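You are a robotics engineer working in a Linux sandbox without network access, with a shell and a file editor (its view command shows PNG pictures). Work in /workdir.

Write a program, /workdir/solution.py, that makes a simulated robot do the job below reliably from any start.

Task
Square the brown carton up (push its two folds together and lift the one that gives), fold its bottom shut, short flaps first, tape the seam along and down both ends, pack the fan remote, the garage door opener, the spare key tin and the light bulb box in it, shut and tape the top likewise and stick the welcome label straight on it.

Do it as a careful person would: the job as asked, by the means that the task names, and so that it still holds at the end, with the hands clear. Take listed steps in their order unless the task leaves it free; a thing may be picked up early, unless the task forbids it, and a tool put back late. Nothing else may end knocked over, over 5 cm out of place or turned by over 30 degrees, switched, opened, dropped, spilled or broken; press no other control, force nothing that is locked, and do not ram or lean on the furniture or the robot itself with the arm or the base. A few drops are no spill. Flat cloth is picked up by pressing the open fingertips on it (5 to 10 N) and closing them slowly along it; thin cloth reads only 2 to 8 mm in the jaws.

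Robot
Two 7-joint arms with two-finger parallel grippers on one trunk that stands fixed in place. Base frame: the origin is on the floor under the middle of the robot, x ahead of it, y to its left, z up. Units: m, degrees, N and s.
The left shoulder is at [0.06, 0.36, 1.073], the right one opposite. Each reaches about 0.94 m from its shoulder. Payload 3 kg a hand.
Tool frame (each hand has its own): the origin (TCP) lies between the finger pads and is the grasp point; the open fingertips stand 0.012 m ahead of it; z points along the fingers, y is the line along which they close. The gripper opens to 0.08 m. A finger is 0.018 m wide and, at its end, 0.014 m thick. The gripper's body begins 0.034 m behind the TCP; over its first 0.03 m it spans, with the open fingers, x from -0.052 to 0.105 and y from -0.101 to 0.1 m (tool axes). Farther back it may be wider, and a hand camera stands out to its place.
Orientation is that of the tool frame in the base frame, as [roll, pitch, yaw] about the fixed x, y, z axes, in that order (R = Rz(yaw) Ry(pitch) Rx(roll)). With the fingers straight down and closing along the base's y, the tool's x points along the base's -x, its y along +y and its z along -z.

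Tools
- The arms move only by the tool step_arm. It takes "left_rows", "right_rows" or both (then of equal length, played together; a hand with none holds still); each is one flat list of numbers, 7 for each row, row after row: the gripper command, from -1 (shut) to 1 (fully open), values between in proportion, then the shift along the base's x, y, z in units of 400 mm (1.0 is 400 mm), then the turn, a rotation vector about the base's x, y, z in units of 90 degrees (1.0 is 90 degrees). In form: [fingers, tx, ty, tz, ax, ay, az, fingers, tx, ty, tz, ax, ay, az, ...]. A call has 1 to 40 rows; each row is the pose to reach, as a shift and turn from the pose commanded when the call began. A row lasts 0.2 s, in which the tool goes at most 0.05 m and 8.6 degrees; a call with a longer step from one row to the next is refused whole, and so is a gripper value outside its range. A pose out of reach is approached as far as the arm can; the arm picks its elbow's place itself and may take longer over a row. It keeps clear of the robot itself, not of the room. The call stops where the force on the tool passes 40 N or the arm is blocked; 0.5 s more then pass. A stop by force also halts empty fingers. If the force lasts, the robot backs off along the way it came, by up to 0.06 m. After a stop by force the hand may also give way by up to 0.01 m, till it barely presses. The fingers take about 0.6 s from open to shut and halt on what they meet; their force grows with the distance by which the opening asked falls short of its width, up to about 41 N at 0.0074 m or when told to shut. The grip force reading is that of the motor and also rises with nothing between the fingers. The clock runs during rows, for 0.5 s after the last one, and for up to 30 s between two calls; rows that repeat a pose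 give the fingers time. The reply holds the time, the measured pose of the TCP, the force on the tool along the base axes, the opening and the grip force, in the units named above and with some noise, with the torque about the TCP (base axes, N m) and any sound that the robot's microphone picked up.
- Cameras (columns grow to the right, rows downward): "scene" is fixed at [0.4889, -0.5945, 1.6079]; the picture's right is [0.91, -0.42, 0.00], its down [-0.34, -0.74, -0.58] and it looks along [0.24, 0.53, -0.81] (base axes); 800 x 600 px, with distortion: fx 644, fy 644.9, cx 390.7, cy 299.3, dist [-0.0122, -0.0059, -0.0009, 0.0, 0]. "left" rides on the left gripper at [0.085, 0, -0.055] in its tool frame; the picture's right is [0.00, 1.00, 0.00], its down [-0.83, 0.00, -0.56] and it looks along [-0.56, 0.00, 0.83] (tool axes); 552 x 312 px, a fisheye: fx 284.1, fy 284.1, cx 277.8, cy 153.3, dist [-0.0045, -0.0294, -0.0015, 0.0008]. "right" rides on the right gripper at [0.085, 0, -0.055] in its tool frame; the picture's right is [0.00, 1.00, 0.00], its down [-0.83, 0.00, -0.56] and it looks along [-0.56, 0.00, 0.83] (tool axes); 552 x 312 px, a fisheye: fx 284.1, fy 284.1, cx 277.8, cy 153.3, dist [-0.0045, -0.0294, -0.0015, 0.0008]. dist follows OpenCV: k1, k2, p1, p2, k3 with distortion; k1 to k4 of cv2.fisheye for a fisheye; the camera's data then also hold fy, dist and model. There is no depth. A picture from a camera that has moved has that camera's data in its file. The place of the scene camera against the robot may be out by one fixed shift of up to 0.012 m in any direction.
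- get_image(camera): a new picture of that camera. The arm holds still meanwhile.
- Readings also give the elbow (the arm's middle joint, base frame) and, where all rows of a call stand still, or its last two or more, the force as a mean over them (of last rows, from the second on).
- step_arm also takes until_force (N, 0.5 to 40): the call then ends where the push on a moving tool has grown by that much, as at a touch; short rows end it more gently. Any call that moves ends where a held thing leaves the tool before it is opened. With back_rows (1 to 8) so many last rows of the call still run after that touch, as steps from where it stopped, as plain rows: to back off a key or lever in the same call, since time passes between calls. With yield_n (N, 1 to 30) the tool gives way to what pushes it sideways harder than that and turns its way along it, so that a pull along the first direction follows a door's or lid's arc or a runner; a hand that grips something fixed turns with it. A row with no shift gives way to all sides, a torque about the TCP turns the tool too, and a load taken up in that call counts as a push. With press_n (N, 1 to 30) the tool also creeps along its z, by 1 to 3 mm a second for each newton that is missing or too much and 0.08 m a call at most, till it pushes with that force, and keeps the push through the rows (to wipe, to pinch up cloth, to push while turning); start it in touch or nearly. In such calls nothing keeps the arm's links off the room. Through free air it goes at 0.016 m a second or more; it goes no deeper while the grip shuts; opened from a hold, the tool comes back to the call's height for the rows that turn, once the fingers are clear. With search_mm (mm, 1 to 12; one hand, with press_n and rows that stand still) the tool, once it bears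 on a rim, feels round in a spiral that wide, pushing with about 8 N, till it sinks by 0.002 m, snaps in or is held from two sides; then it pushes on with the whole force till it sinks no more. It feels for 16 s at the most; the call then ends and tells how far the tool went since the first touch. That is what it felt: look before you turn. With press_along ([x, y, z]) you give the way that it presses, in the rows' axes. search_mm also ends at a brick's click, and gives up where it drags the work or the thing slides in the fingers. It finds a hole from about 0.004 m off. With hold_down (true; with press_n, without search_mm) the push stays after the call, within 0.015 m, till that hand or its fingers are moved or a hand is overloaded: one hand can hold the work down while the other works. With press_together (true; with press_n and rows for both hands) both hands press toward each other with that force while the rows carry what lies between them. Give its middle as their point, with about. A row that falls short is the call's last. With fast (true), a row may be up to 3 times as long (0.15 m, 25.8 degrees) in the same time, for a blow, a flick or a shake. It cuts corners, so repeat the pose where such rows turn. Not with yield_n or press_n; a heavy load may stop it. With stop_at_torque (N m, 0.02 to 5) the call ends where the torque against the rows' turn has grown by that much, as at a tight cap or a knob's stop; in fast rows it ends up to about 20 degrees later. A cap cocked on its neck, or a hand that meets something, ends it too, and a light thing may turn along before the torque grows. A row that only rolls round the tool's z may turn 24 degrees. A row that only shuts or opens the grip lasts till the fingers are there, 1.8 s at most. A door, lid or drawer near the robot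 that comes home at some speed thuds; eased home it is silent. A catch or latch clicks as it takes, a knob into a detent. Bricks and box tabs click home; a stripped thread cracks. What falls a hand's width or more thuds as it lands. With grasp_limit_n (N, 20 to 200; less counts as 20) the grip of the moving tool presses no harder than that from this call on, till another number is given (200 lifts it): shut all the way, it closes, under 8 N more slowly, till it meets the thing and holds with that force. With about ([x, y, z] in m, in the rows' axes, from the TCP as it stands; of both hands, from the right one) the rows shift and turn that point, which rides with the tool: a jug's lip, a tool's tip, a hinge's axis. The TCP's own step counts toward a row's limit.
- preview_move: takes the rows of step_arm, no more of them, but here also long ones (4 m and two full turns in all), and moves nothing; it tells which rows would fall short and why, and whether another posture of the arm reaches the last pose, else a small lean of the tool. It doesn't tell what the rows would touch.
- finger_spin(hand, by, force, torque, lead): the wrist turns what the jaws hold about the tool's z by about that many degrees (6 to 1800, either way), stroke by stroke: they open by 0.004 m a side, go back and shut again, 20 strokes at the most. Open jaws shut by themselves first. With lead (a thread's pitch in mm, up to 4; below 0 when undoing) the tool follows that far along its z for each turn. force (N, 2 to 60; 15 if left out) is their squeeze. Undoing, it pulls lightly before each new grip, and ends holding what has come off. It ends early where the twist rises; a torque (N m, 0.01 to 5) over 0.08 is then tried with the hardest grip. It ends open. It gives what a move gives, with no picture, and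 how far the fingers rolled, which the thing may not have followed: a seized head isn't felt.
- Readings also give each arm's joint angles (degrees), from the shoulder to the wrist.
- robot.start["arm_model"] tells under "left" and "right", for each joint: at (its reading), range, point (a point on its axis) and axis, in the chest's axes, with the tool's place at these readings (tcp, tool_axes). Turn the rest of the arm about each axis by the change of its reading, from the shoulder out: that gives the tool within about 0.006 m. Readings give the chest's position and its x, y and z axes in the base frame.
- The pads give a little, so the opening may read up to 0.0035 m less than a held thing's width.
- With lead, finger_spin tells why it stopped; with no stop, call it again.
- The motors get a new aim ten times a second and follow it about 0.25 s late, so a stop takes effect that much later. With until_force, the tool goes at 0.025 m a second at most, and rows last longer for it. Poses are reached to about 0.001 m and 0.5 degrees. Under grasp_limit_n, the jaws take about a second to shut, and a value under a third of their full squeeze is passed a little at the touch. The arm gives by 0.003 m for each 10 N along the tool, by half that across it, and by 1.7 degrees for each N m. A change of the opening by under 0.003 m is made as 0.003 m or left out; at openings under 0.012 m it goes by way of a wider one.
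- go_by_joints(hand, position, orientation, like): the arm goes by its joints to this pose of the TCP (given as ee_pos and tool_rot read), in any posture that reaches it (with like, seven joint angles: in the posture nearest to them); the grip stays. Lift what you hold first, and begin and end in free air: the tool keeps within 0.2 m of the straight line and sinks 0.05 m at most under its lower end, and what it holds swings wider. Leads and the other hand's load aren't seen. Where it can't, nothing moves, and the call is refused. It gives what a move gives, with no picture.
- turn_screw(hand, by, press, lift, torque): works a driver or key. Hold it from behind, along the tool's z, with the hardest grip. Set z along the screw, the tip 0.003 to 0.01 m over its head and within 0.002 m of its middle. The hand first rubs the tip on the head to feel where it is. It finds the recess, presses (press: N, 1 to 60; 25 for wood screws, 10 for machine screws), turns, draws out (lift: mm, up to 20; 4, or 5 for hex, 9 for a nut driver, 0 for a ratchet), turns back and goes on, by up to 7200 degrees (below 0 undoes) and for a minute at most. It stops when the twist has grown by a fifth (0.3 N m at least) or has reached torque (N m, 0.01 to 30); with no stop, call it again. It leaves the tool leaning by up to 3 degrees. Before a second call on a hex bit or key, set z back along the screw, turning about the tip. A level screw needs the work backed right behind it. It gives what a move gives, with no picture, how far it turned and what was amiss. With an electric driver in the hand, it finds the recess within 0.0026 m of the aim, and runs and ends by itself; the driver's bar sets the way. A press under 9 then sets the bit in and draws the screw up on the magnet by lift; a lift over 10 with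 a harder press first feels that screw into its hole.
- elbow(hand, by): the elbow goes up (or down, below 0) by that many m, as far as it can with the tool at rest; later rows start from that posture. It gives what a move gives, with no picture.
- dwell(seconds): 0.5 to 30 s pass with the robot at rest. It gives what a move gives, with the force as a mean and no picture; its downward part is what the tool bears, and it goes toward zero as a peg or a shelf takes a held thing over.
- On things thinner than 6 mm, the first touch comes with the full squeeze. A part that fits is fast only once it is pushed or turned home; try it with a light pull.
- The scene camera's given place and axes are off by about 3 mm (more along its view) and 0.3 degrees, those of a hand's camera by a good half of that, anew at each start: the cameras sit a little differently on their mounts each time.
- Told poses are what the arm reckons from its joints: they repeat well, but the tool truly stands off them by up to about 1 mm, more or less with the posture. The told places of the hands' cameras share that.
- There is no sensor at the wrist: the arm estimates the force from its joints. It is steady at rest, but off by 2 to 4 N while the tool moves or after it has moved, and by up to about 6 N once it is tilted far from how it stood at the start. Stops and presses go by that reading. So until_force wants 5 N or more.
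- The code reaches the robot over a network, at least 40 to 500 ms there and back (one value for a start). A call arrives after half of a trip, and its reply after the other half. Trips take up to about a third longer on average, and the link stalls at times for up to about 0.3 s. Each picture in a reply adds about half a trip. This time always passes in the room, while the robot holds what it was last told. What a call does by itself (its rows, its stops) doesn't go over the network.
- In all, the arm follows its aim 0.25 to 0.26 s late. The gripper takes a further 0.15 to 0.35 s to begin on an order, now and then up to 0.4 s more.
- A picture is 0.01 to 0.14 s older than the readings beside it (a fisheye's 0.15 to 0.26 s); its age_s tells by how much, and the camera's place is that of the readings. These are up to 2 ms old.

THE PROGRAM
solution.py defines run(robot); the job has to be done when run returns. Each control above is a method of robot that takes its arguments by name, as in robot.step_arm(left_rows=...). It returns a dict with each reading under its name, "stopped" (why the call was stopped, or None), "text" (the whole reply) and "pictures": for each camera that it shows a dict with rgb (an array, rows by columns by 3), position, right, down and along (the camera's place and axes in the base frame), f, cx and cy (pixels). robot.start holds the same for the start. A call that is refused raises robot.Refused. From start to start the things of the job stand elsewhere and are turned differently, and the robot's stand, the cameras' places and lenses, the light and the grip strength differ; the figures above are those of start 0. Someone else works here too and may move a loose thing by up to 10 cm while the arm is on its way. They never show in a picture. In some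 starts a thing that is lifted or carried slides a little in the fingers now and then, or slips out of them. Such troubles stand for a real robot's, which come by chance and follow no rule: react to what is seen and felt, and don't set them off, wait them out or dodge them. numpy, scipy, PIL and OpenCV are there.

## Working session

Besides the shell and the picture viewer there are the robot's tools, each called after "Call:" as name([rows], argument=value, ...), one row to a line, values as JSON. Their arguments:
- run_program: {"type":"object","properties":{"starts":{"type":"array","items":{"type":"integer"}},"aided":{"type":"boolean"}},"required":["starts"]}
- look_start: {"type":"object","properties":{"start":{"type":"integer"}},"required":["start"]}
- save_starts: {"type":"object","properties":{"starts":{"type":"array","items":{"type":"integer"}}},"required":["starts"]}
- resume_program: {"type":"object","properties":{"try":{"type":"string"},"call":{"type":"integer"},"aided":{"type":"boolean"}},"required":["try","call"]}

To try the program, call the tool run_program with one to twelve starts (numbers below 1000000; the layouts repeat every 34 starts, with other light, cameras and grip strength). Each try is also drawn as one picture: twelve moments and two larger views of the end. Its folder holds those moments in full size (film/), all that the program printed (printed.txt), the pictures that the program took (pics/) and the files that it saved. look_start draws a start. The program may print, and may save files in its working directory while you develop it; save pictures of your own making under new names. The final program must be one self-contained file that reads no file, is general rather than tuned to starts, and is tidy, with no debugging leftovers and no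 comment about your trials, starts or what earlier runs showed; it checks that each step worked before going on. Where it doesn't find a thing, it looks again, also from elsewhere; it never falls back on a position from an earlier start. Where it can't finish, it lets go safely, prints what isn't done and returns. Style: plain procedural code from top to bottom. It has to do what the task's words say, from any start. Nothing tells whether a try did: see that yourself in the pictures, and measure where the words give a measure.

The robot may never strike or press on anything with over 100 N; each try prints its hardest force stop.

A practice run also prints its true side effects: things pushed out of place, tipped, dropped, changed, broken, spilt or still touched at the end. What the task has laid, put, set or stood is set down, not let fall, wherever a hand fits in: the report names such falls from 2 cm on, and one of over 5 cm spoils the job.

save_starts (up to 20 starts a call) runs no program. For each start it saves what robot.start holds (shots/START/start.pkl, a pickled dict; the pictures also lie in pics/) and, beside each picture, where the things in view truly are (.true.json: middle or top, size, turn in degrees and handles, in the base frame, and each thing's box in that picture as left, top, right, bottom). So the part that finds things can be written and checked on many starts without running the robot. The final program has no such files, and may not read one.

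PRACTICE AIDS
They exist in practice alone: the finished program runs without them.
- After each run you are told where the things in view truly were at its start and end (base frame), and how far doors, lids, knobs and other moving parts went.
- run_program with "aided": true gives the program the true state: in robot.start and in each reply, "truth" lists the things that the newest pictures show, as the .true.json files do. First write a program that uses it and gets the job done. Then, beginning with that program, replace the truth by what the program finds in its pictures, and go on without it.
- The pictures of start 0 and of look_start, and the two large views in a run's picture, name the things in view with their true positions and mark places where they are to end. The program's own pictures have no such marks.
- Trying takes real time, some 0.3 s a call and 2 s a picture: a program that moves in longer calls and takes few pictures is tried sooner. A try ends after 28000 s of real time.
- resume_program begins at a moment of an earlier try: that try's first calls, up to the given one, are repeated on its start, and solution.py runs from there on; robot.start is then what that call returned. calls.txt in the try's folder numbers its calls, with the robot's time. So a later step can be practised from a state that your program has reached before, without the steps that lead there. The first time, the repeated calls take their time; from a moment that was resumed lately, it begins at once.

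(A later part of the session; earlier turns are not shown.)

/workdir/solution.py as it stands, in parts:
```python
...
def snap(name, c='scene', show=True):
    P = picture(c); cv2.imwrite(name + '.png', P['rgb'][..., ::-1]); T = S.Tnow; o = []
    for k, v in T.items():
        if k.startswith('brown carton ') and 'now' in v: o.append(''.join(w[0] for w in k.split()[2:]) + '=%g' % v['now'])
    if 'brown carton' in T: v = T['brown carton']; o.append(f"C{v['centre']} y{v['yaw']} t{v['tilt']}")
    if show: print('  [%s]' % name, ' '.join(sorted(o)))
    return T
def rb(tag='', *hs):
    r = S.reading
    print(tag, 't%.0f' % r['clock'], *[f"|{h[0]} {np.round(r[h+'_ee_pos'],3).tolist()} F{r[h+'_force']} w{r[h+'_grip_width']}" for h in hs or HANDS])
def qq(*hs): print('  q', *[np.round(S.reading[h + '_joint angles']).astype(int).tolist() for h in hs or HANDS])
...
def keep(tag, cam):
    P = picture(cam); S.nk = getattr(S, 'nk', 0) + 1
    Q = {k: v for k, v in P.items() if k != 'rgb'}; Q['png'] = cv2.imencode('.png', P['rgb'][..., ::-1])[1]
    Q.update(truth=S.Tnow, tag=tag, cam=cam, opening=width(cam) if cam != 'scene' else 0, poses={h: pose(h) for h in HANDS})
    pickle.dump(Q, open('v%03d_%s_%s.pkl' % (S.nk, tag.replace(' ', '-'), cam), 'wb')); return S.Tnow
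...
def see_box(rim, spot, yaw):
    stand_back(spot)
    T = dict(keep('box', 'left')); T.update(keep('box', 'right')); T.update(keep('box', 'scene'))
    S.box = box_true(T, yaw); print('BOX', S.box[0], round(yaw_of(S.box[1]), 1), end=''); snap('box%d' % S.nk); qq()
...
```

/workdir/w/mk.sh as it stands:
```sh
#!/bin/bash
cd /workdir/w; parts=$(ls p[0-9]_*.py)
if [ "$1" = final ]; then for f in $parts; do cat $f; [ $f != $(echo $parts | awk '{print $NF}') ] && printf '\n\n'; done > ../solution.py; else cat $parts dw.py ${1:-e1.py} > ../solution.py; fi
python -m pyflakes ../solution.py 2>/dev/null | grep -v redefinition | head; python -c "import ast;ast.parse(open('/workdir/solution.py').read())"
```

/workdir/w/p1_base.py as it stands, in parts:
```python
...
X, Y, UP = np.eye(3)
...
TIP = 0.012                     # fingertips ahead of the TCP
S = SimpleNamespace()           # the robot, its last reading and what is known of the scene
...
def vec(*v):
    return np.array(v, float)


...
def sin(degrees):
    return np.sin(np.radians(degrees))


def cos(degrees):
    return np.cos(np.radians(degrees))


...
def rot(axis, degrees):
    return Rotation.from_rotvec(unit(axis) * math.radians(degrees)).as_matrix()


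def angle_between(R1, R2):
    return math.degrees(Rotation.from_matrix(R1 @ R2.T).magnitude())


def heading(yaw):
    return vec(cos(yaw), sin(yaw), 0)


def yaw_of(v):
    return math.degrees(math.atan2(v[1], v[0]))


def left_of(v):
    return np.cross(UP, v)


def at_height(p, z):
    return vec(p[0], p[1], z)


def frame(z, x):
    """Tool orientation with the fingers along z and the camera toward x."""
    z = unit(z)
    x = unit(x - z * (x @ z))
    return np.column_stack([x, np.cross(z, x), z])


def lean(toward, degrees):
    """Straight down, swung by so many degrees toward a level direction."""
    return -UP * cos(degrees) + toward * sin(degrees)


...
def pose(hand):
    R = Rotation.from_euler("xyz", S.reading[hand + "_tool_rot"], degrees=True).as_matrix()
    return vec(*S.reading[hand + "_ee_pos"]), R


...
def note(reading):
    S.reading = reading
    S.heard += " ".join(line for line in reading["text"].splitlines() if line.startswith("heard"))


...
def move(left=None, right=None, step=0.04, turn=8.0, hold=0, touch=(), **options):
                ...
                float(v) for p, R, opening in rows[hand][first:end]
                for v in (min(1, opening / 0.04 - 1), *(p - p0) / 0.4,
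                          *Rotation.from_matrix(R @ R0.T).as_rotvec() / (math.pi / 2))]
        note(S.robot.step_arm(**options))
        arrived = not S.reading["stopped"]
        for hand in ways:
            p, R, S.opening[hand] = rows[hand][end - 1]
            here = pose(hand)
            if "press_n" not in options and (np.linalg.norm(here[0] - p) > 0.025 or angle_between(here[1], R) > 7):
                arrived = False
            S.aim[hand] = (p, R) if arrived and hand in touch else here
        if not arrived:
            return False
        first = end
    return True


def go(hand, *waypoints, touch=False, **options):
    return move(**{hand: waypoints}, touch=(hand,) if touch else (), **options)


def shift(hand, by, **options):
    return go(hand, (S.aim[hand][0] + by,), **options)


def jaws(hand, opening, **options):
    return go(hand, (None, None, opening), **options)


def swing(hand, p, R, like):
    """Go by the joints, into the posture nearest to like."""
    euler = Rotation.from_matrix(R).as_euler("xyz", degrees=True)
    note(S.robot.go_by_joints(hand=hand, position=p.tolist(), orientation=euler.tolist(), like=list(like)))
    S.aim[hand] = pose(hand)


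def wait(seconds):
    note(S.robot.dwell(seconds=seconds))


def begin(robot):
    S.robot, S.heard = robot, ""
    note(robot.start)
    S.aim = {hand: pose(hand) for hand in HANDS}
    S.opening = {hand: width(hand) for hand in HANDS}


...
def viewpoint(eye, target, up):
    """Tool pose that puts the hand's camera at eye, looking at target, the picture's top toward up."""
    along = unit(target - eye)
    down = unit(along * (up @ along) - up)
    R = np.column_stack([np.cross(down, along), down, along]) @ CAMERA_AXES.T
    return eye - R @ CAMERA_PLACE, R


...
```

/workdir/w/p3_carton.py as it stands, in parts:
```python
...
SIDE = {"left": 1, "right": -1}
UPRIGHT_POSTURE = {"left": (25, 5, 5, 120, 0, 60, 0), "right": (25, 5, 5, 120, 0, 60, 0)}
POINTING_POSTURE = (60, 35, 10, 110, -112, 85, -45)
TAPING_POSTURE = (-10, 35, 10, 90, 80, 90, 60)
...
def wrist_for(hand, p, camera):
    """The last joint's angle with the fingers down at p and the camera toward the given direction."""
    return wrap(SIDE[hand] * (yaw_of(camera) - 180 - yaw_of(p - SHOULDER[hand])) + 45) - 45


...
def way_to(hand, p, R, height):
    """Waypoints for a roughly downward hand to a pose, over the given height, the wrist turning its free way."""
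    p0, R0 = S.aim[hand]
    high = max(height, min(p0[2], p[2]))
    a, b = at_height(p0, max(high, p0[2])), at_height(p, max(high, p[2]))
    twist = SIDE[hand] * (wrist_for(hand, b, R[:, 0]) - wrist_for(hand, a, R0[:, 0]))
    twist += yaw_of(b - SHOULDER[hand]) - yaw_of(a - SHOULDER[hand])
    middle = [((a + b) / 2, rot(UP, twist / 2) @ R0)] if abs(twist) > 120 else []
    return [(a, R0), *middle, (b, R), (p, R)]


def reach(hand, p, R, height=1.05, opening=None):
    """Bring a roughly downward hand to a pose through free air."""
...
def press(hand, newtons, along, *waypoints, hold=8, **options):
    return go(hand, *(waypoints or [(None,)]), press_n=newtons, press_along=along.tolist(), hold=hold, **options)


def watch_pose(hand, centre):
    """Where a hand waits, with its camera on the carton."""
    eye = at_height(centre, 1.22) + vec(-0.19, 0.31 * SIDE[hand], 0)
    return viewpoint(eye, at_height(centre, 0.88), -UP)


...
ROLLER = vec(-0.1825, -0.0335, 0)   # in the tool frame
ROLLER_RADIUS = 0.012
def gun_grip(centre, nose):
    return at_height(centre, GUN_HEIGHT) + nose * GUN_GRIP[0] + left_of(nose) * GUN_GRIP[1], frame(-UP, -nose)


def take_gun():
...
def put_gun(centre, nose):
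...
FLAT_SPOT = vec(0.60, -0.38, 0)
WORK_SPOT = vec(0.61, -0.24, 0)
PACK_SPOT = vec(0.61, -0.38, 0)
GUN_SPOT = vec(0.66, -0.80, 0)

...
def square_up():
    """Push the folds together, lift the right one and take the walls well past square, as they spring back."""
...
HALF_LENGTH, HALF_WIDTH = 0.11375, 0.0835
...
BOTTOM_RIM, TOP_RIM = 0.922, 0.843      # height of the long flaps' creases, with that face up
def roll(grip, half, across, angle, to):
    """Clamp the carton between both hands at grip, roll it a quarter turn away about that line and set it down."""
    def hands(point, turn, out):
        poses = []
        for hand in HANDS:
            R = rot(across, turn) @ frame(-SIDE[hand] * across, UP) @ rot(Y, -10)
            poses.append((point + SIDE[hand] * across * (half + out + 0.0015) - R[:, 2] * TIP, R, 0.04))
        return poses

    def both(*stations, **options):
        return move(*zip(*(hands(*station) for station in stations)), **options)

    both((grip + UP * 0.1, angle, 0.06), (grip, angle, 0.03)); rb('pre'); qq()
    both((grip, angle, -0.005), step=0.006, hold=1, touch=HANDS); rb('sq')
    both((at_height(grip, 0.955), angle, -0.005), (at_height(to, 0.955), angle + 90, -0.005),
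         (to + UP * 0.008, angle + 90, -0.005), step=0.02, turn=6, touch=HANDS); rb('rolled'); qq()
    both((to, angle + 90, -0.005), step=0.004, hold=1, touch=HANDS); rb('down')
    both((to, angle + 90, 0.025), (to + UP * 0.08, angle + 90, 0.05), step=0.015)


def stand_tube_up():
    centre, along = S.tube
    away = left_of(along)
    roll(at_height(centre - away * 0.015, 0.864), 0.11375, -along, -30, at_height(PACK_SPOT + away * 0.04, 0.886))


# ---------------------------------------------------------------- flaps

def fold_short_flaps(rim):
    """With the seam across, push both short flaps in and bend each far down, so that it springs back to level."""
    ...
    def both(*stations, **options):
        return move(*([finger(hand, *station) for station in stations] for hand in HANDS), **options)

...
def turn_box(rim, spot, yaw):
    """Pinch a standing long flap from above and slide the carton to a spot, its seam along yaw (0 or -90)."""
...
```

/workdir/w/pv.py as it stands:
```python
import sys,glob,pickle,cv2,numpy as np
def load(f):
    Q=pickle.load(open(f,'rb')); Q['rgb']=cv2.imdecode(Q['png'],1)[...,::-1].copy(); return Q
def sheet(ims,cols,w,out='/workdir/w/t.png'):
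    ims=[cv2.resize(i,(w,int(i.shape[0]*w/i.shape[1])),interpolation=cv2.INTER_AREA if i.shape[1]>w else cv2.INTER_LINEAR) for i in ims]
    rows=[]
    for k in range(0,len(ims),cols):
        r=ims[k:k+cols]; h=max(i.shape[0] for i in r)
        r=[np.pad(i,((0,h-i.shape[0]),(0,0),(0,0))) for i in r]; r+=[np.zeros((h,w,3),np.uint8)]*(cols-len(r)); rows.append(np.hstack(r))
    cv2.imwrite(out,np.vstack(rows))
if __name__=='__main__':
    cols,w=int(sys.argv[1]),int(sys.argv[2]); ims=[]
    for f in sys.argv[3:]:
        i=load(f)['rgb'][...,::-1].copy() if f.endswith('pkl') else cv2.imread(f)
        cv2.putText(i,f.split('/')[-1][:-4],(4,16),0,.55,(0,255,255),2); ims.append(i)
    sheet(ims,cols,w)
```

View /workdir/w/t.png

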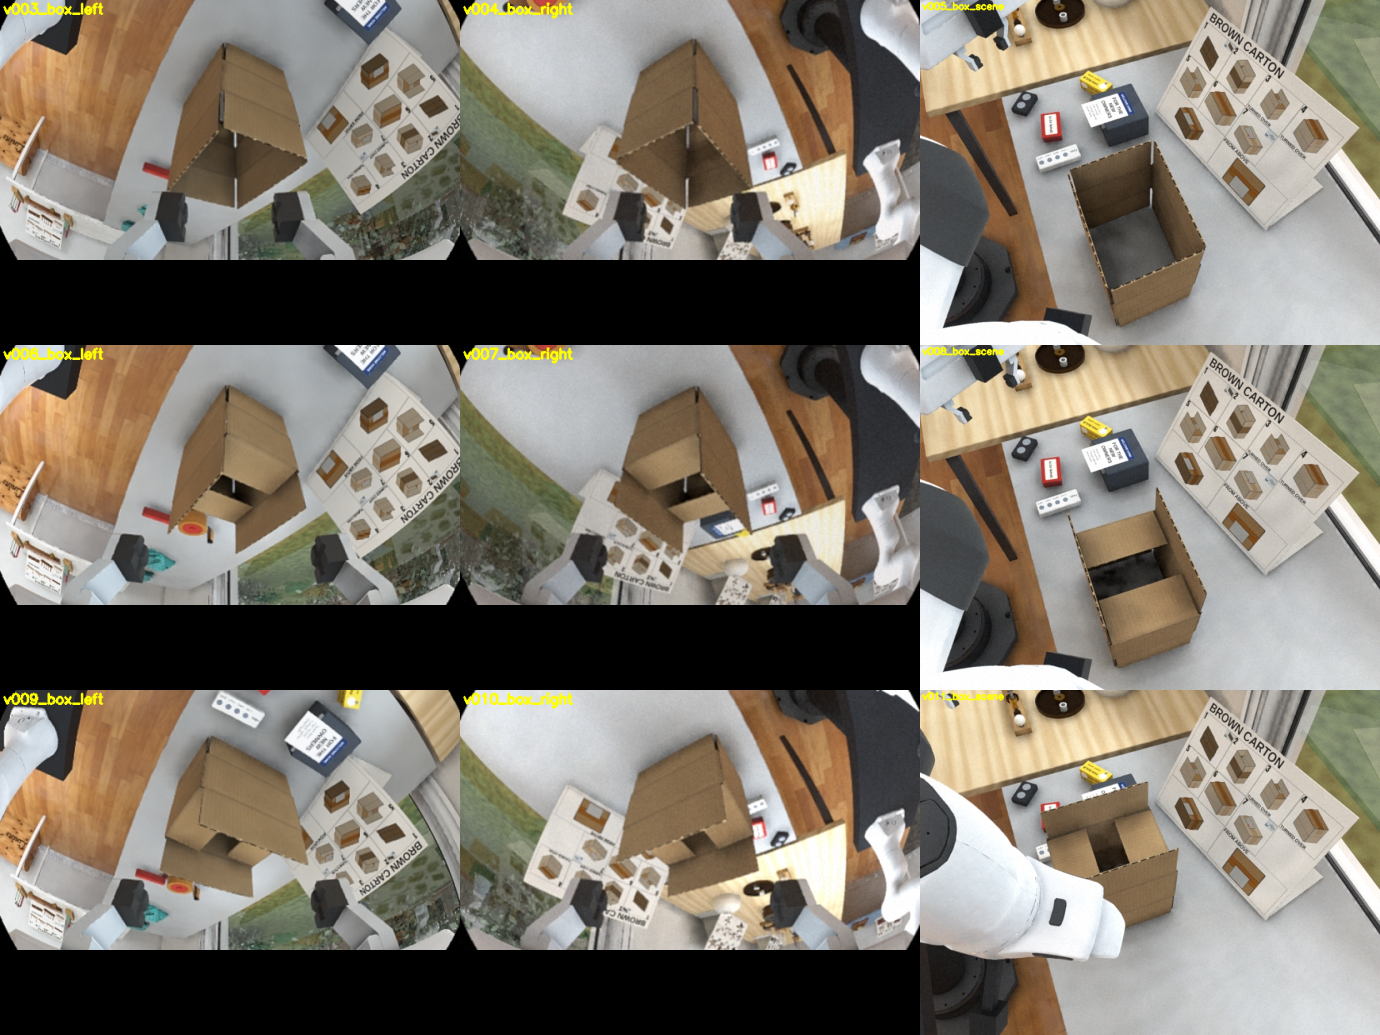

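```bash
cd /workdir/w; python - <<'E'
s=open('p3_carton.py').read()
s=s.replace('''WORK_SPOT = vec(0.61, -0.24, 0)
PACK_SPOT = vec(0.61, -0.38, 0)
''','''FOLD_SPOT = vec(0.60, -0.32, 0)
TAPE_SPOT = vec(0.605, -0.24, 0)
PACK_SPOT = vec(0.60, -0.40, 0)
''')
s=s.replace("@ rot(Y, -10)","@ rot(Y, -15)")
s=s.replace("both((to, angle + 90, 0.025), (to + UP * 0.08, angle + 90, 0.05), step=0.015)","both((to, angle + 90, 0.012), (to + UP * 0.08, min(angle + 90, 20), 0.05), step=0.015)")
s=s.replace("0.11375, -along, -30, at_height(PACK_SPOT + away * 0.04, 0.886))","HALF_LENGTH, -along, -35, at_height(FOLD_SPOT + away * 0.04, 0.886))")
s=s.replace("return viewpoint(eye, at_height(centre, 0.88), -UP)","return viewpoint(eye, at_height(centre, 0.93), -UP)")
import re
s=re.sub(r"; (rb|snap|qq)\([^\n]*","",s)
s=s.replace('''# ---------------------------------------------------------------- flaps
''','''def turn_over():
    centre, along = S.box
    across = left_of(along)
    roll(at_height(centre - along * 0.04, 0.894), HALF_WIDTH, across, -45, at_height(PACK_SPOT + along * 0.05, 0.894))
    roll(at_height(PACK_SPOT - along * 0.005, 0.894), HALF_WIDTH, across, -90, at_height(PACK_SPOT + along * 0.04, 0.825))


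# ---------------------------------------------------------------- flaps
''')
s+='''

def crease_long_flaps(rim):
    """With the seam ahead, pinch each long flap from its near end and bend it over until it stays half shut."""
    centre, along = S.box
    across, ahead = left_of(along), frame(along, UP)

    def pinch(side, fold, out=0.0):
        bent = rot(along, side * fold)
        return at_height(centre + side * across * 0.0815 - along * (0.097 + out), rim) + bent @ UP * 0.07, bent @ ahead

    swing("left", at_height(centre - along * 0.15 + across * 0.3, 1.12), ahead, POINTING_POSTURE); qq()
    for side in (1, -1):
        go("left", (*pinch(side, 0, 0.05), 0.04), pinch(side, 0), step=0.025)
        jaws("left", 0); rb('pinch', 'left'); qq()
        go("left", *(pinch(side, fold) for fold in np.linspace(0, 72, 11)[1:]), hold=1, touch=True); rb('72', 'left'); qq()
        wait(6)
        go("left", *(pinch(side, fold) for fold in (64, 56, 48, 42)))
        jaws("left", 0.02)
        go("left", pinch(side, 42, 0.05))
    go("left", (at_height(centre - along * 0.15, rim + 0.16),), (at_height(centre - along * 0.15 + across * 0.3, 1.15), ahead))
    swing("left", *watch_pose("left", centre), UPRIGHT_POSTURE["left"])


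# ---------------------------------------------------------------- taping

def hold_flaps_shut(top):
    centre, along = S.box
    R = frame(lean(along, 35), along)
    p = at_height(centre - along * 0.055, top + 0.002) - R[:, 2] * TIP
    reach("left", p + UP * 0.1, R, height=top + 0.15, opening=0.08)
    go("left", (p + UP * 0.012,), step=0.015, touch=True); rb('down', 'left')
    jaws("left", 0.028, touch=True)
    go("left", (p,), step=0.005, hold=2, touch=True); rb('shut', 'left'); qq()


def hold_box_down(hand, top, ahead):
    """Press on the shut carton beside its long edge, so that it can't slide."""
    centre, along = S.box
    outward = SIDE[hand] * left_of(along)
    R = frame(lean(-outward, 35), outward)
    p = at_height(centre + along * ahead + outward * 0.064, top + 0.012) - R[:, 2] * TIP
    go(hand, (p + outward * 0.12 + UP * 0.1, R, 0.04), (p + outward * 0.02 + UP * 0.03,), (p,))
    press(hand, 25, -UP, hold_down=True); rb('held', hand); qq()


def tape_seam(top):
    """Roll the tape up the far end, along the seam and down the near end, and cut it."""
    centre, along = S.box
    across, roller = left_of(along), ROLLER.copy()

    def gun(place, tilt):
        R = frame(across, UP) @ rot(UP, -tilt)
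        return place - R @ roller, R

    def roller_place():
        p, R = pose("right")
        return p + R @ roller

    def round_edge(edge, radius, bearings, tilts):
        return [gun(edge + radius * (UP * cos(b) + along * sin(b)), t) for b, t in zip(bearings, tilts)]

    far = at_height(centre + along * HALF_LENGTH, top)
    start = far + along * (ROLLER_RADIUS + 0.01) - UP * 0.055
    go("right", (at_height(S.aim["right"][0], 1.1),))
    swing("right", gun(start - across * 0.4, 0)[0] * (1, 1, 0) + UP * 1.12 - along * 0.15, gun(start, 0)[1], TAPING_POSTURE); qq()
    hold_flaps_shut(top)
    go("right", gun(start - across * 0.14 + UP * 0.02, 0), gun(start - across * 0.05, 0), gun(start, 0)); rb('pre'); qq()
    press("right", 6, -along, touch=True); rb('wall'); snap('wall')
    off = (roller_place() - far) @ along - ROLLER_RADIUS; print('far off', off, 'aim', (S.aim['right'][0] + S.aim['right'][1] @ roller - far) @ along)
    far = far + along * off
    go("right", *round_edge(far, 0.008, range(90, -1, -18), [0] * 6), gun(far - along * 0.012 + UP * 0.008, 0), step=0.006, touch=True); rb('top')
    press("right", 9, -UP, touch=True); rb('top')
    off = roller_place()[2] - top - ROLLER_RADIUS; print('top off', off, 'aim', (S.aim['right'][0] + S.aim['right'][1] @ roller - far)[2])
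    roller[0] -= off
    go("right", gun(far - along * 0.05 + UP * 0.009, 0), step=0.008, touch=True); rb('5cm'); snap('t5', 'left')
    shift("left", UP * 0.07)
    shift("left", across * 0.15)
    hold_box_down("left", top, -0.03); snap('side', 'left')
    near = far - along * 2 * HALF_LENGTH
    go("right", gun(far - along * 0.14 + UP * 0.008, 20), gun(near + along * 0.008 + UP * 0.008, 45), step=0.008, turn=4, touch=True); rb('near'); qq(); snap('near', 'left')
    go("right", *round_edge(near - UP * 0.006, 0.0155, range(-10, -91, -20), range(47, 60, 3)),
       gun(near - along * 0.0155 - UP * 0.014, 60), step=0.005, turn=4, hold=1, touch=True); rb('round'); qq()
    press("right", 6, along, touch=True); rb('wall')
    p, R = S.aim["right"]
    end = at_height(p + R @ roller, top - 0.058); print('near off', (roller_place() - near) @ along + ROLLER_RADIUS, (end - near) @ along)
    press("right", 6, along, gun(end, 60), step=0.004, hold=2, touch=True); rb('down'); qq()
    p, R = S.aim["right"]
    end = p + R @ roller + along * 0.001
    S.heard = ""
    for tilt in (48, 40, 35, 30, 25):
        if "snap" not in S.heard:
            go("right", gun(end, tilt), step=0.005, turn=4, hold=1, touch=True); rb(tilt)
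    shift("right", -along * 0.035, step=0.005)
    shift("left", UP * 0.06)
    go("right", gun(end - along * 0.04 - across * 0.15 + UP * 0.05, 30), gun(at_height(end - across * 0.35 + along * 0.1, 0.95), 10)); qq()


def return_gun(centre, nose):
    p, R = gun_grip(centre, nose)
    swing("right", at_height(p, 1.08), R, (*UPRIGHT_POSTURE["right"][:6], wrist_for("right", p, R[:, 0])))
    put_gun(centre, nose)
'''
open('p3_carton.py','w').write(s)
s=open('p1_base.py').read()
s=s.replace('''            if "press_n" not in options and (np.linalg.norm(here[0] - p) > 0.025 or angle_between(here[1], R) > 7):
                arrived = False
''','''            if "press_n" in options:
                p = here[0]
            if np.linalg.norm(here[0] - p) > 0.025 or angle_between(here[1], R) > 7:
                arrived = False
''')
open('p1_base.py','w').write(s)
E
cat > e1.py <<'E'
def run(robot):
    begin(robot); S.flat=vec(.6024,-.381,0),heading(-89); S.gun=GUN_SPOT,X
    square_up(); keep('tube','right'); keep('tube','scene')
    stand_tube_up()
    see_box(BOTTOM_RIM, FOLD_SPOT, -90)
    fold_short_flaps(BOTTOM_RIM)
    see_box(BOTTOM_RIM, FOLD_SPOT, -90)
    turn_box(BOTTOM_RIM, TAPE_SPOT, 0)
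    see_box(BOTTOM_RIM, TAPE_SPOT, 0)
    crease_long_flaps(BOTTOM_RIM)
    see_box(BOTTOM_RIM, TAPE_SPOT, 0)
    take_gun(); print('CALL')
    tape_seam(BOTTOM_RIM+.002)
    return_gun(GUN_SPOT,X)
    see_box(BOTTOM_RIM, TAPE_SPOT, 0); print(S.Tnow.keys())
E
./mk.sh; grep -n "GUN_SPOT" ../runs/048_start2/solution.py
```

```text
332:GUN_SPOT = vec(0.66, -0.80, 0)
441:    take_gun(); rb('gun'); print(S.gun); put_gun(GUN_SPOT,X)
```

Call:
resume_program(try="048_start2", call=20, aided=true)

```text
start 2: the program crashed; ended at 237 s after 88 calls; force stops 0; side effects: ho gun is still touched; picture: runs/053_start2/film.png
truly, at the start (base frame, m): brown carton middle [0.665, -0.216, 0.742], turned -78.0 degrees; fan remote middle [0.522, -0.069, 0.75], turned -178.0 degrees; brown carton inside top [0.621, -0.225, 0.823], turned -78.0 degrees; garage door opener middle [0.482, 0.134, 0.75], turned -131.0 degrees; spare key tin middle [0.53, 0.03, 0.752], turned 79.0 degrees; light bulb box middle [0.679, 0.117, 0.759], turned 123.0 degrees; welcome label middle [0.673, -0.016, 0.815], turned -89.0 degrees; brown carton back bottom flap middle [0.607, -0.391, 0.751], turned to 0.0 degrees (shut 90.0, open 0.0); brown carton front bottom flap middle [0.575, -0.235, 0.742], turned to 0.0 degrees (shut 90.0, open 0.0); brown carton left bottom flap middle [0.573, -0.204, 0.748], turned to 0.0 degrees (shut 90.0, open 0.0); brown carton right bottom flap middle [0.617, -0.42, 0.745], turned to -0.0 degrees (shut 90.0, open 0.0); brown carton back wall middle [0.697, -0.373, 0.751], turned to 178.0 degrees (shut 90.0, open 0.0); brown carton left wall middle [0.659, -0.187, 0.748], turned to 2.0 degrees (shut 90.0, open 0.0); label feeder middle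 [0.699, -0.016, 0.777], turned -89.0 degrees; brown carton right wall middle [0.703, -0.403, 0.745], turned to 2.0 degrees (shut 90.0, open 0.0)
truly, at the end (base frame, m): brown carton middle [0.607, -0.321, 0.871], turned 0.0 degrees; fan remote middle [0.522, -0.069, 0.75], turned -178.0 degrees; garage door opener middle [0.482, 0.134, 0.75], turned -131.0 degrees; spare key tin middle [0.53, 0.03, 0.752], turned 79.0 degrees; light bulb box middle [0.679, 0.117, 0.759], turned 123.0 degrees; welcome label middle [0.673, -0.016, 0.815], turned -89.0 degrees; red tape gun middle [0.66, -0.801, 1.101], turned 0.0 degrees; brown carton back bottom flap middle [0.612, -0.184, 0.953], turned to 40.7 degrees (shut 90.0, open 0.0); brown carton left bottom flap middle [0.538, -0.241, 0.918], turned to 90.5 degrees (shut 90.0, open 0.0); brown carton back wall middle [0.612, -0.157, 0.871], turned to 92.3 degrees (shut 90.0, open 0.0); brown carton left wall middle [0.497, -0.239, 0.871], turned to 87.7 degrees (shut 90.0, open 0.0); brown carton front bottom flap middle [0.606, -0.294, 0.953], turned to 41.0 degrees (shut 90.0, open 0.0); brown carton right bottom flap middle [0.681, -0.237, 0.918], turned to 90.5 degrees (shut 90.0, open 0.0)
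truly, parts that move: brown carton back bottom flap turns from 90 (shut) to 0 (open) degrees: 0 at the start, -0.2 to 71.8 on the way, 40.7 at the end; brown carton front bottom flap turns from 90 (shut) to 0 (open) degrees: 0 at the start, -0.1 to 72 on the way, 41 at the end; brown carton left bottom flap turns from 90 (shut) to 0 (open) degrees: 0 at the start, 0 to 151.1 on the way, 90.5 at the end; brown carton right bottom flap turns from 90 (shut) to 0 (open) degrees: -0 at the start, -0 to 151.2 on the way, 90.5 at the end; brown carton back wall turns from 90 (shut) to 0 (open) degrees: 178 at the start, 45.1 to 178 on the way, 92.3 at the end; brown carton left wall turns from 90 (shut) to 0 (open) degrees: 2 at the start, 2 to 134.9 on the way, 87.7 at the end; brown carton right wall turns from 90 (shut) to 0 (open) degrees: 2 at the start, 2 to 134.9 on the way, 87.7 at the end; brown carton back top flap turns from 90 (shut) to 0 (open) degrees: 0 at the start, -0.2 to 1.8 on the way, 1.2 at the end
, 4, 57, -12] [1, -25, -27, 125, 6, 75, -84]
BOX [ 0.606  -0.2405  0.    ] 0.0  [box11] C[0.606, -0.322, 0.871] y0.0 t90 bbf=0 bw=92.4 fbf=0 lbf=90.6 lw=87.6 rbf=90.6
  q [49, -12, -7, 119, 4, 56, -18] [-22, -28, 0, 130, 18, 75, -84]
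solution.py:666: UserWarning: Gimbal lock detected. Setting third angle to zero since it is not possible to uniquely determine all angles.
  crease_long_flaps(BOTTOM_RIM)
  q [47, -18, 5, 153, -118, 63, -38] [-22, -28, 0, 130, 18, 75, -84]
pinch t184 |l [0.509, -0.158, 0.992] F[1.0, 0.4, 0.7] w0.003
  q [54, 28, 9, 114, -115, 76, -36] [-22, -28, 0, 130, 18, 75, -84]
72 t187 |l [0.509, -0.227, 0.945] F[0.6, 1.2, 4.0] w0.003
  q [62, 42, 5, 97, -111, 77, -110] [-22, -28, 0, 130, 18, 75, -84]
pinch t201 |l [0.508, -0.323, 0.992] F[1.4, 0.4, 1.5] w0.0032
  q [62, 52, 10, 74, -109, 77, -53] [-22, -28, 0, 130, 18, 75, -84]
72 t204 |l [0.509, -0.255, 0.944] F[0.0, 0.4, 4.6] w0.0032
  q [56, 47, 14, 91, -115, 80, 29] [-22, -28, 0, 130, 18, 75, -84]
BOX [ 0.607  -0.2395  0.    ] 0.0  [box14] C[0.607, -0.321, 0.871] y0.0 t90 bbf=40.7 bw=92.3 fbf=41 lbf=90.5 lw=87.7 rbf=90.5
  q [46, -12, -5, 119, 5, 57, -19] [-22, -28, 0, 130, 18, 75, -85]
CALL
solution.py:669: UserWarning: Gimbal lock detected. Setting third angle to zero since it is not possible to uniquely determine all angles.
  tape_seam(BOTTOM_RIM+.002)
Traceback (most recent call last):
  File "solution.py", line 669, in run
    tape_seam(BOTTOM_RIM+.002)
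    ~~~~~~~~~^^^^^^^^^^^^^^^^^
  File "solution.py", line 551, in tape_seam
    swing("right", gun(start - across * 0.4, 0)[0] * (1, 1, 0) + UP * 1.12 - along * 0.15, gun(start, 0)[1], TAPING_POSTURE); qq()
    ~~~~~^^^^^^^^^^^^^^^^^^^^^^^^^^^^^^^^^^^^^^^^^^^^^^^^^^^^^^^^^^^^^^^^^^^^^^^^^^^^^^^^^^^^^^^^^^^^^^^^^^^^^^^^^^^^^^^^^^^
  File "solution.py", line 173, in swing
    note(S.robot.go_by_joints(hand=hand, position=p.tolist(), orientation=euler.tolist(), like=list(like)))
         ~~~~~~~~~~~~~~~~~~~~^^^^^^^^^^^^^^^^^^^^^^^^^^^^^^^^^^^^^^^^^^^^^^^^^^^^^^^^^^^^^^^^^^^^^^^^^^^^^
Refused: it found no way there; nothing moved
```

```bash
cd /workdir/w; python - <<'E'
s=open('p1_base.py').read()
i=s.index('def swing(hand'); j=s.index('def wait(')
s=s[:i]+'''def swing(hand, p, R, like):
    """Go by the joints into the posture nearest to like, or else straight."""
    yaw = yaw_of(R[:, 0])
    M = rot(UP, -yaw) @ R
    angles = [yaw_of((M[1, 1], -M[1, 2])), yaw_of((M[0, 0], -M[2, 0])), yaw]
    try:
        note(S.robot.go_by_joints(hand=hand, position=p.tolist(), orientation=angles, like=[float(q) for q in like]))
        S.aim[hand] = pose(hand)
    except S.robot.Refused:
        go(hand, (p, R))


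'''+s[j:]
open('p1_base.py','w').write(s)
s=open('p3_carton.py').read()
s=s.replace('''    go("right", (at_height(S.aim["right"][0], 1.1),))
    swing("right", gun(start - across * 0.4, 0)[0] * (1, 1, 0) + UP * 1.12 - along * 0.15, gun(start, 0)[1], TAPING_POSTURE); qq()
''','''    go("right", (at_height(S.aim["right"][0], 1.0),), gun(at_height(start - across * 0.3 - along * 0.08, 0.9), 0)); qq()
''')
s=s.replace('''    swing("right", at_height(p, 1.08), R, (*UPRIGHT_POSTURE["right"][:6], wrist_for("right", p, R[:, 0])))
''','''    go("right", (at_height(p, 1.0), R)); qq()
''')
import re
i=s.index('def crease_long'); j=s.index('# ---------------------------------------------------------------- taping')
s=s[:i]+re.sub(r"; (rb|snap|qq)\([^\n]*","",s[i:j])+s[j:]
open('p3_carton.py','w').write(s)
E
cat > e1.py <<'E'
def run(robot):
    begin(robot); S.box=vec(.607,-.2395,0),X; S.gun=GUN_SPOT,X
    tape_seam(BOTTOM_RIM+.002)
    return_gun(GUN_SPOT,X)
    see_box(BOTTOM_RIM, TAPE_SPOT, 0); print(S.Tnow.keys())
E
./mk.sh; tail -4 ../runs/053_start2/calls.txt; head -20 ../runs/053_start2/printed.txt
```

```text
104 231.5 s step_arm
105 233.0 s step_arm
106 234.4 s step_arm
107 236.6 s step_arm
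   SHORT [82.5, 20.6, -44.1, 108.0, 137.8, 30.2, 69.3] [-29.4, 66.5, 5.7, 24.2, 47.3, 154.9, 75.8]
BOX [ 0.6015 -0.3236  0.    ] -89.0  [box5] C[0.52, -0.325, 0.871] y-89.0 t90 bbf=0 bw=88 fbf=0 lbf=0 ltf=0 lw=92 rbf=-0 rtf=-0 rw=92
  q [52, -2, -4, 108, 4, 57, -12] [-1, -25, -26, 125, 7, 76, -85]
BOX [ 0.6005 -0.3226  0.    ] -89.0  [box8] C[0.519, -0.324, 0.871] y-89.0 t90 bbf=0 bw=90.8 fbf=0 lbf=90.7 ltf=0 lw=89.2 rbf=90.7 rtf=-0 rw=89.2
  q [52, -2, -4, 108, 4, 57, -12] [1, -25, -27, 125, 6, 75, -84]
BOX [ 0.606  -0.2405  0.    ] 0.0  [box11] C[0.606, -0.322, 0.871] y0.0 t90 bbf=0 bw=92.4 fbf=0 lbf=90.6 lw=87.6 rbf=90.6
  q [49, -12, -7, 119, 4, 56, -18] [-22, -28, 0, 130, 18, 75, -84]
solution.py:666: UserWarning: Gimbal lock detected. Setting third angle to zero since it is not possible to uniquely determine all angles.
  crease_long_flaps(BOTTOM_RIM)
  q [47, -18, 5, 153, -118, 63, -38] [-22, -28, 0, 130, 18, 75, -84]
pinch t184 |l [0.509, -0.158, 0.992] F[1.0, 0.4, 0.7] w0.003
  q [54, 28, 9, 114, -115, 76, -36] [-22, -28, 0, 130, 18, 75, -84]
72 t187 |l [0.509, -0.227, 0.945] F[0.6, 1.2, 4.0] w0.003
  q [62, 42, 5, 97, -111, 77, -110] [-22, -28, 0, 130, 18, 75, -84]
pinch t201 |l [0.508, -0.323, 0.992] F[1.4, 0.4, 1.5] w0.0032
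  q [62, 52, 10, 74, -109, 77, -53] [-22, -28, 0, 130, 18, 75, -84]
72 t204 |l [0.509, -0.255, 0.944] F[0.0, 0.4, 4.6] w0.0032
  q [56, 47, 14, 91, -115, 80, 29] [-22, -28, 0, 130, 18, 75, -84]
BOX [ 0.607  -0.2395  0.    ] 0.0  [box14] C[0.607, -0.321, 0.871] y0.0 t90 bbf=40.7 bw=92.3 fbf=41 lbf=90.5 lw=87.7 rbf=90.5
  q [46, -12, -5, 119, 5, 57, -19] [-22, -28, 0, 130, 18, 75, -85]
```

```bash
cd /workdir/w; python - <<'E'
s=open('p3_carton.py').read()
s=s.replace("if abs(twist) > 120 else []","if abs(twist) > 120 and R0[2, 2] < -0.7 else []")
open('p3_carton.py','w').write(s)
E
./mk.sh
```

```text
(no output)
```

Call:
resume_program(try="053_start2", call=106, aided=true)

```text
start 2: the program ran to its end; ended at 329 s after 41 calls; force stops 0; side effects: none; picture: runs/054_start2/film.png
truly, at the start (base frame, m): brown carton middle [0.665, -0.216, 0.742], turned -78.0 degrees; fan remote middle [0.522, -0.069, 0.75], turned -178.0 degrees; brown carton inside top [0.621, -0.225, 0.823], turned -78.0 degrees; garage door opener middle [0.482, 0.134, 0.75], turned -131.0 degrees; spare key tin middle [0.53, 0.03, 0.752], turned 79.0 degrees; light bulb box middle [0.679, 0.117, 0.759], turned 123.0 degrees; welcome label middle [0.673, -0.016, 0.815], turned -89.0 degrees; brown carton back bottom flap middle [0.607, -0.391, 0.751], turned to 0.0 degrees (shut 90.0, open 0.0); brown carton front bottom flap middle [0.575, -0.235, 0.742], turned to 0.0 degrees (shut 90.0, open 0.0); brown carton left bottom flap middle [0.573, -0.204, 0.748], turned to 0.0 degrees (shut 90.0, open 0.0); brown carton right bottom flap middle [0.617, -0.42, 0.745], turned to -0.0 degrees (shut 90.0, open 0.0); brown carton back wall middle [0.697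, -0.373, 0.751], turned to 178.0 degrees (shut 90.0, open 0.0); brown carton left wall middle [0.659, -0.187, 0.748], turned to 2.0 degrees (shut 90.0, open 0.0); label feeder middle [0.699, -0.016, 0.777], turned -89.0 degrees; brown carton right wall middle [0.703, -0.403, 0.745], turned to 2.0 degrees (shut 90.0, open 0.0)
truly, at the end (base frame, m): brown carton middle [0.571, -0.247, 0.871], turned -9.0 degrees; fan remote middle [0.527, -0.054, 0.75], turned 171.0 degrees; garage door opener middle [0.482, 0.134, 0.75], turned -131.0 degrees; spare key tin middle [0.53, 0.03, 0.752], turned 79.0 degrees; light bulb box middle [0.679, 0.117, 0.759], turned 123.0 degrees; welcome label middle [0.673, -0.016, 0.815], turned -89.0 degrees; brown carton back bottom flap middle [0.587, -0.117, 0.946], turned to 53.3 degrees (shut 90.0, open 0.0); brown carton left bottom flap middle [0.512, -0.154, 0.918], turned to 90.3 degrees (shut 90.0, open 0.0); brown carton front bottom flap middle [0.576, -0.218, 0.95], turned to 46.8 degrees (shut 90.0, open 0.0); brown carton left wall middle [0.471, -0.149, 0.871], turned to 91.3 degrees (shut 90.0, open 0.0); brown carton back wall middle [0.592, -0.085, 0.871], turned to 88.7 degrees (shut 90.0, open 0.0); brown carton right bottom flap middle [0.652, -0.178, 0.918], turned to 90.4 degrees (shut 90.0, open 0.0); brown carton right wall middle [0.692, -0.183, 0.871], turned to 91.3 degrees (shut 90.0, open 0.0); brown carton left top flap middle [0.471, -0.149, 0.784], turned to 0.0 degrees (shut 90.0, open 0.0); brown carton back top flap middle [0.592, -0.086, 0.78], turned to 1.1 degrees (shut 90.0, open 0.0)
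truly, parts that move: brown carton back bottom flap turns from 90 (shut) to 0 (open) degrees: 0 at the start, -0.2 to 90.3 on the way, 53.3 at the end; brown carton front bottom flap turns from 90 (shut) to 0 (open) degrees: 0 at the start, -0.1 to 90.3 on the way, 46.8 at the end; brown carton left bottom flap turns from 90 (shut) to 0 (open) degrees: 0 at the start, 0 to 151.1 on the way, 90.3 at the end; brown carton right bottom flap turns from 90 (shut) to 0 (open) degrees: -0 at the start, -0 to 90.5 on the way, 90.4 at the end; brown carton back wall turns from 90 (shut) to 0 (open) degrees: 178 at the start, 45.1 to 178 on the way, 88.7 at the end; brown carton left wall turns from 90 (shut) to 0 (open) degrees: 2 at the start, 2 to 134.9 on the way, 91.3 at the end; brown carton right wall turns from 90 (shut) to 0 (open) degrees: 2 at the start, 2 to 134.9 on the way, 91.3 at the end; brown carton back top flap turns from 90 (shut) to 0 (open) degrees: 0 at the start, -0.5 to 6.9 on the way, 1.1 at the end
04, -0.297, 0.871] y13.0 t90 bbf=90.3 btf=0.3 bw=92.4 fbf=56.8 lbf=90.4 lw=87.6 rbf=90.5 rw=87.6
round t293 |l [0.578, -0.169, 0.94] F[-2.2, 2.3, 24.6] w0.0398 |r [0.41, -0.241, 1.017] F[3.9, 0.6, 10.1] w0.0262
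  q [40, 34, 4, 97, 47, 32, -84] [-26, -4, 10, 155, 77, 97, -34]
wall t296 |l [0.578, -0.169, 0.94] F[-2.6, 2.8, 24.9] w0.0398 |r [0.426, -0.241, 1.016] F[-0.5, 0.7, 7.5] w0.0262
near off 0.0157416546232526 0.0012563078087047819
down t299 |l [0.578, -0.169, 0.94] F[-2.8, 3.4, 25.0] w0.0398 |r [0.435, -0.242, 0.975] F[-4.8, -2.9, 18.4] w0.0301
  q [40, 34, 4, 97, 47, 32, -84] [-25, 6, 11, 150, 77, 92, -42]
48 t302 |l [0.578, -0.169, 0.94] F[-3.2, 4.4, 23.8] w0.0398 |r [0.462, -0.243, 0.996] F[0.1, -3.0, 15.5] w0.0331
40 t304 |l [0.578, -0.168, 0.94] F[-4.3, 5.3, 24.7] w0.0398 |r [0.48, -0.245, 1.009] F[-2.1, -6.5, 18.0] w0.0334
35 t305 |l [0.578, -0.167, 0.94] F[-5.6, 7.2, 24.4] w0.0398 |r [0.493, -0.245, 1.015] F[-1.1, -6.5, 23.9] w0.0334
30 t306 |l [0.578, -0.167, 0.939] F[-6.0, 8.2, 24.6] w0.0398 |r [0.506, -0.246, 1.021] F[-0.7, -9.4, 22.8] w0.0334
25 t308 |l [0.578, -0.166, 0.94] F[-7.9, 11.3, 25.3] w0.0398 |r [0.52, -0.248, 1.026] F[0.9, -10.7, 24.9] w0.0334
   SHORT [39.8, 33.3, 3.6, 97.7, 46.8, 32.5, -83.8] [-23.5, 3.3, 10.3, 142.6, 78.3, 92.1, 2.8]
   SHORT [40.5, 29.6, 2.6, 97.0, 43.0, 36.4, -78.9] [-40.2, 49.6, 0.3, 65.8, 74.5, 128.6, 56.8]
  q [40, 30, 3, 97, 43, 36, -79] [-40, 50, 0, 66, 74, 129, 57]
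   SHORT [40.4, 29.6, 2.6, 96.9, 43.0, 36.5, -78.9] [-41.5, 72.0, 1.2, 23.5, 70.9, 139.0, 59.5]
  q [40, 30, 3, 97, 43, 36, -79] [-42, 72, 1, 24, 71, 139, 60]
   SHORT [40.4, 29.6, 2.6, 96.9, 43.0, 36.4, -78.9] [-41.5, 72.9, 1.3, 22.0, 71.3, 139.3, 60.1]
   SHORT [40.4, 29.6, 2.6, 96.9, 43.0, 36.4, -78.9] [-45.3, 73.9, 14.2, 23.7, 58.0, 136.7, 58.4]
   SHORT [40.4, 29.6, 2.6, 96.9, 43.0, 36.4, -78.9] [-50.3, 71.8, 34.3, 25.8, 43.6, 134.3, 64.2]
BOX [ 0.5837 -0.1665  0.    ] -9.0  [box3] C[0.571, -0.247, 0.871] y-9.0 t90 bbf=53.3 btf=1.1 bw=88.7 fbf=46.8 lbf=90.3 ltf=0 lw=91.3 rbf=90.4 rw=91.3
  q [43, -12, -2, 119, 5, 56, -19] [-43, -29, 17, 130, 26, 79, -92]
dict_keys(['brown carton', 'fan remote', 'garage door opener', 'spare key tin', 'light bulb box', 'welcome label', 'brown carton back bottom flap', 'brown carton left bottom flap', 'brown carton front bottom flap', 'brown carton left wall', 'brown carton back wall', 'brown carton right bottom flap', 'brown carton right wall', 'brown carton left top flap', 'brown carton back top flap'])
```

```bash
cd /workdir; head -32 runs/054_start2/printed.txt | cut -c1-220; cd w; python pv.py 3 460 ../runs/054_start2/{wall,t5,side,near}.png ../runs/054_start2/film/*0[1-3]*.png
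```

```text
   SHORT [46.3, -11.6, -4.7, 118.6, 4.7, 56.6, -19.0] [-35.2, 62.2, -4.2, 25.8, 12.2, 116.7, -16.3]
  q [46, -12, -5, 119, 5, 57, -19] [-35, 62, -4, 26, 12, 117, -16]
down t244 |l [0.545, -0.241, 0.954] F[-0.2, 0.9, 13.2] w0.0794
shut t248 |l [0.545, -0.241, 0.94] F[-0.2, -0.5, 8.9] w0.0267
  q [62, 40, -9, 86, -37, 39, -98] [-35, 62, -6, 26, 13, 116, -17]
   SHORT [61.9, 40.3, -9.2, 86.2, -36.8, 39.0, -97.8] [-34.8, 61.9, -5.6, 26.2, 13.3, 116.6, -16.6]
pre t249 |l [0.545, -0.241, 0.94] F[0.0, -0.5, 8.9] w0.0267 |r [0.638, -0.743, 1.022] F[0.9, 2.2, -1.5] w0.0219
  q [62, 40, -9, 86, -37, 39, -98] [-35, 62, -6, 26, 13, 117, -17]
wall t251 |l [0.545, -0.241, 0.94] F[-0.5, -0.9, 9.3] w0.0269 |r [0.628, -0.744, 1.022] F[2.4, 2.4, -3.8] w0.0219
  [wall] C[0.606, -0.321, 0.871] y0.0 t90 bbf=90.3 bw=92.4 fbf=90.2 ftf=0.9 lbf=90.4 ltf=0 lw=87.6 rbf=90.5
far off 0.047380565809594946 aim 0.059257997326012
   SHORT [61.9, 40.3, -9.2, 86.2, -36.8, 39.0, -97.8] [-32.6, 61.6, -4.7, 26.6, 19.7, 123.1, -4.6]
top t255 |l [0.545, -0.241, 0.94] F[0.6, -1.1, 9.1] w0.0269 |r [0.648, -0.681, 1.032] F[0.5, 1.7, -2.3] w0.0219
top t257 |l [0.545, -0.241, 0.94] F[0.3, -0.4, 9.0] w0.0269 |r [0.648, -0.681, 1.003] F[2.6, 1.0, -3.0] w0.0219
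top off -0.029806010839360176 aim -0.01790257624116043
5cm t270 |l [0.543, -0.24, 0.94] F[-4.3, 3.0, 10.5] w0.0274 |r [0.754, -0.241, 1.086] F[5.3, -1.2, -2.5] w0.0223
  [t5] C[0.617, -0.301, 0.871] y14.0 t90 bbf=90.3 bw=92.4 fbf=90.3 ftf=1.1 lbf=90.4 ltf=0 lw=87.6 rbf=90.5 rw=87.6
held t280 |l [0.578, -0.17, 0.939] F[-1.5, 0.2, 25.1] w0.0398
  q [40, 34, 4, 97, 47, 32, -84] [-18, 38, 14, 86, 79, 91, 58]
  [side] C[0.606, -0.298, 0.871] y13.0 t90 bbf=90.3 btf=-0.2 bw=91.8 fbf=53.3 lbf=90.4 lw=88.2 rbf=90.5 rw=88.2
near t288 |l [0.578, -0.169, 0.94] F[-2.0, 2.1, 24.4] w0.0398 |r [0.465, -0.241, 1.064] F[3.4, 0.2, 2.5] w0.0267
  q [40, 34, 4, 97, 47, 32, -84] [-26, -3, 12, 146, 79, 98, -9]
  [near] C[0.604, -0.297, 0.871] y13.0 t90 bbf=90.3 btf=0.3 bw=92.4 fbf=56.8 lbf=90.4 lw=87.6 rbf=90.5 rw=87.6
round t293 |l [0.578, -0.169, 0.94] F[-2.2, 2.3, 24.6] w0.0398 |r [0.41, -0.241, 1.017] F[3.9, 0.6, 10.1] w0.0262
  q [40, 34, 4, 97, 47, 32, -84] [-26, -4, 10, 155, 77, 97, -34]
wall t296 |l [0.578, -0.169, 0.94] F[-2.6, 2.8, 24.9] w0.0398 |r [0.426, -0.241, 1.016] F[-0.5, 0.7, 7.5] w0.0262
near off 0.0157416546232526 0.0012563078087047819
down t299 |l [0.578, -0.169, 0.94] F[-2.8, 3.4, 25.0] w0.0398 |r [0.435, -0.242, 0.975] F[-4.8, -2.9, 18.4] w0.0301
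  q [40, 34, 4, 97, 47, 32, -84] [-25, 6, 11, 150, 77, 92, -42]
48 t302 |l [0.578, -0.169, 0.94] F[-3.2, 4.4, 23.8] w0.0398 |r [0.462, -0.243, 0.996] F[0.1, -3.0, 15.5] w0.0331
40 t304 |l [0.578, -0.168, 0.94] F[-4.3, 5.3, 24.7] w0.0398 |r [0.48, -0.245, 1.009] F[-2.1, -6.5, 18.0] w0.0334
35 t305 |l [0.578, -0.167, 0.94] F[-5.6, 7.2, 24.4] w0.0398 |r [0.493, -0.245, 1.015] F[-1.1, -6.5, 23.9] w0.0334
```

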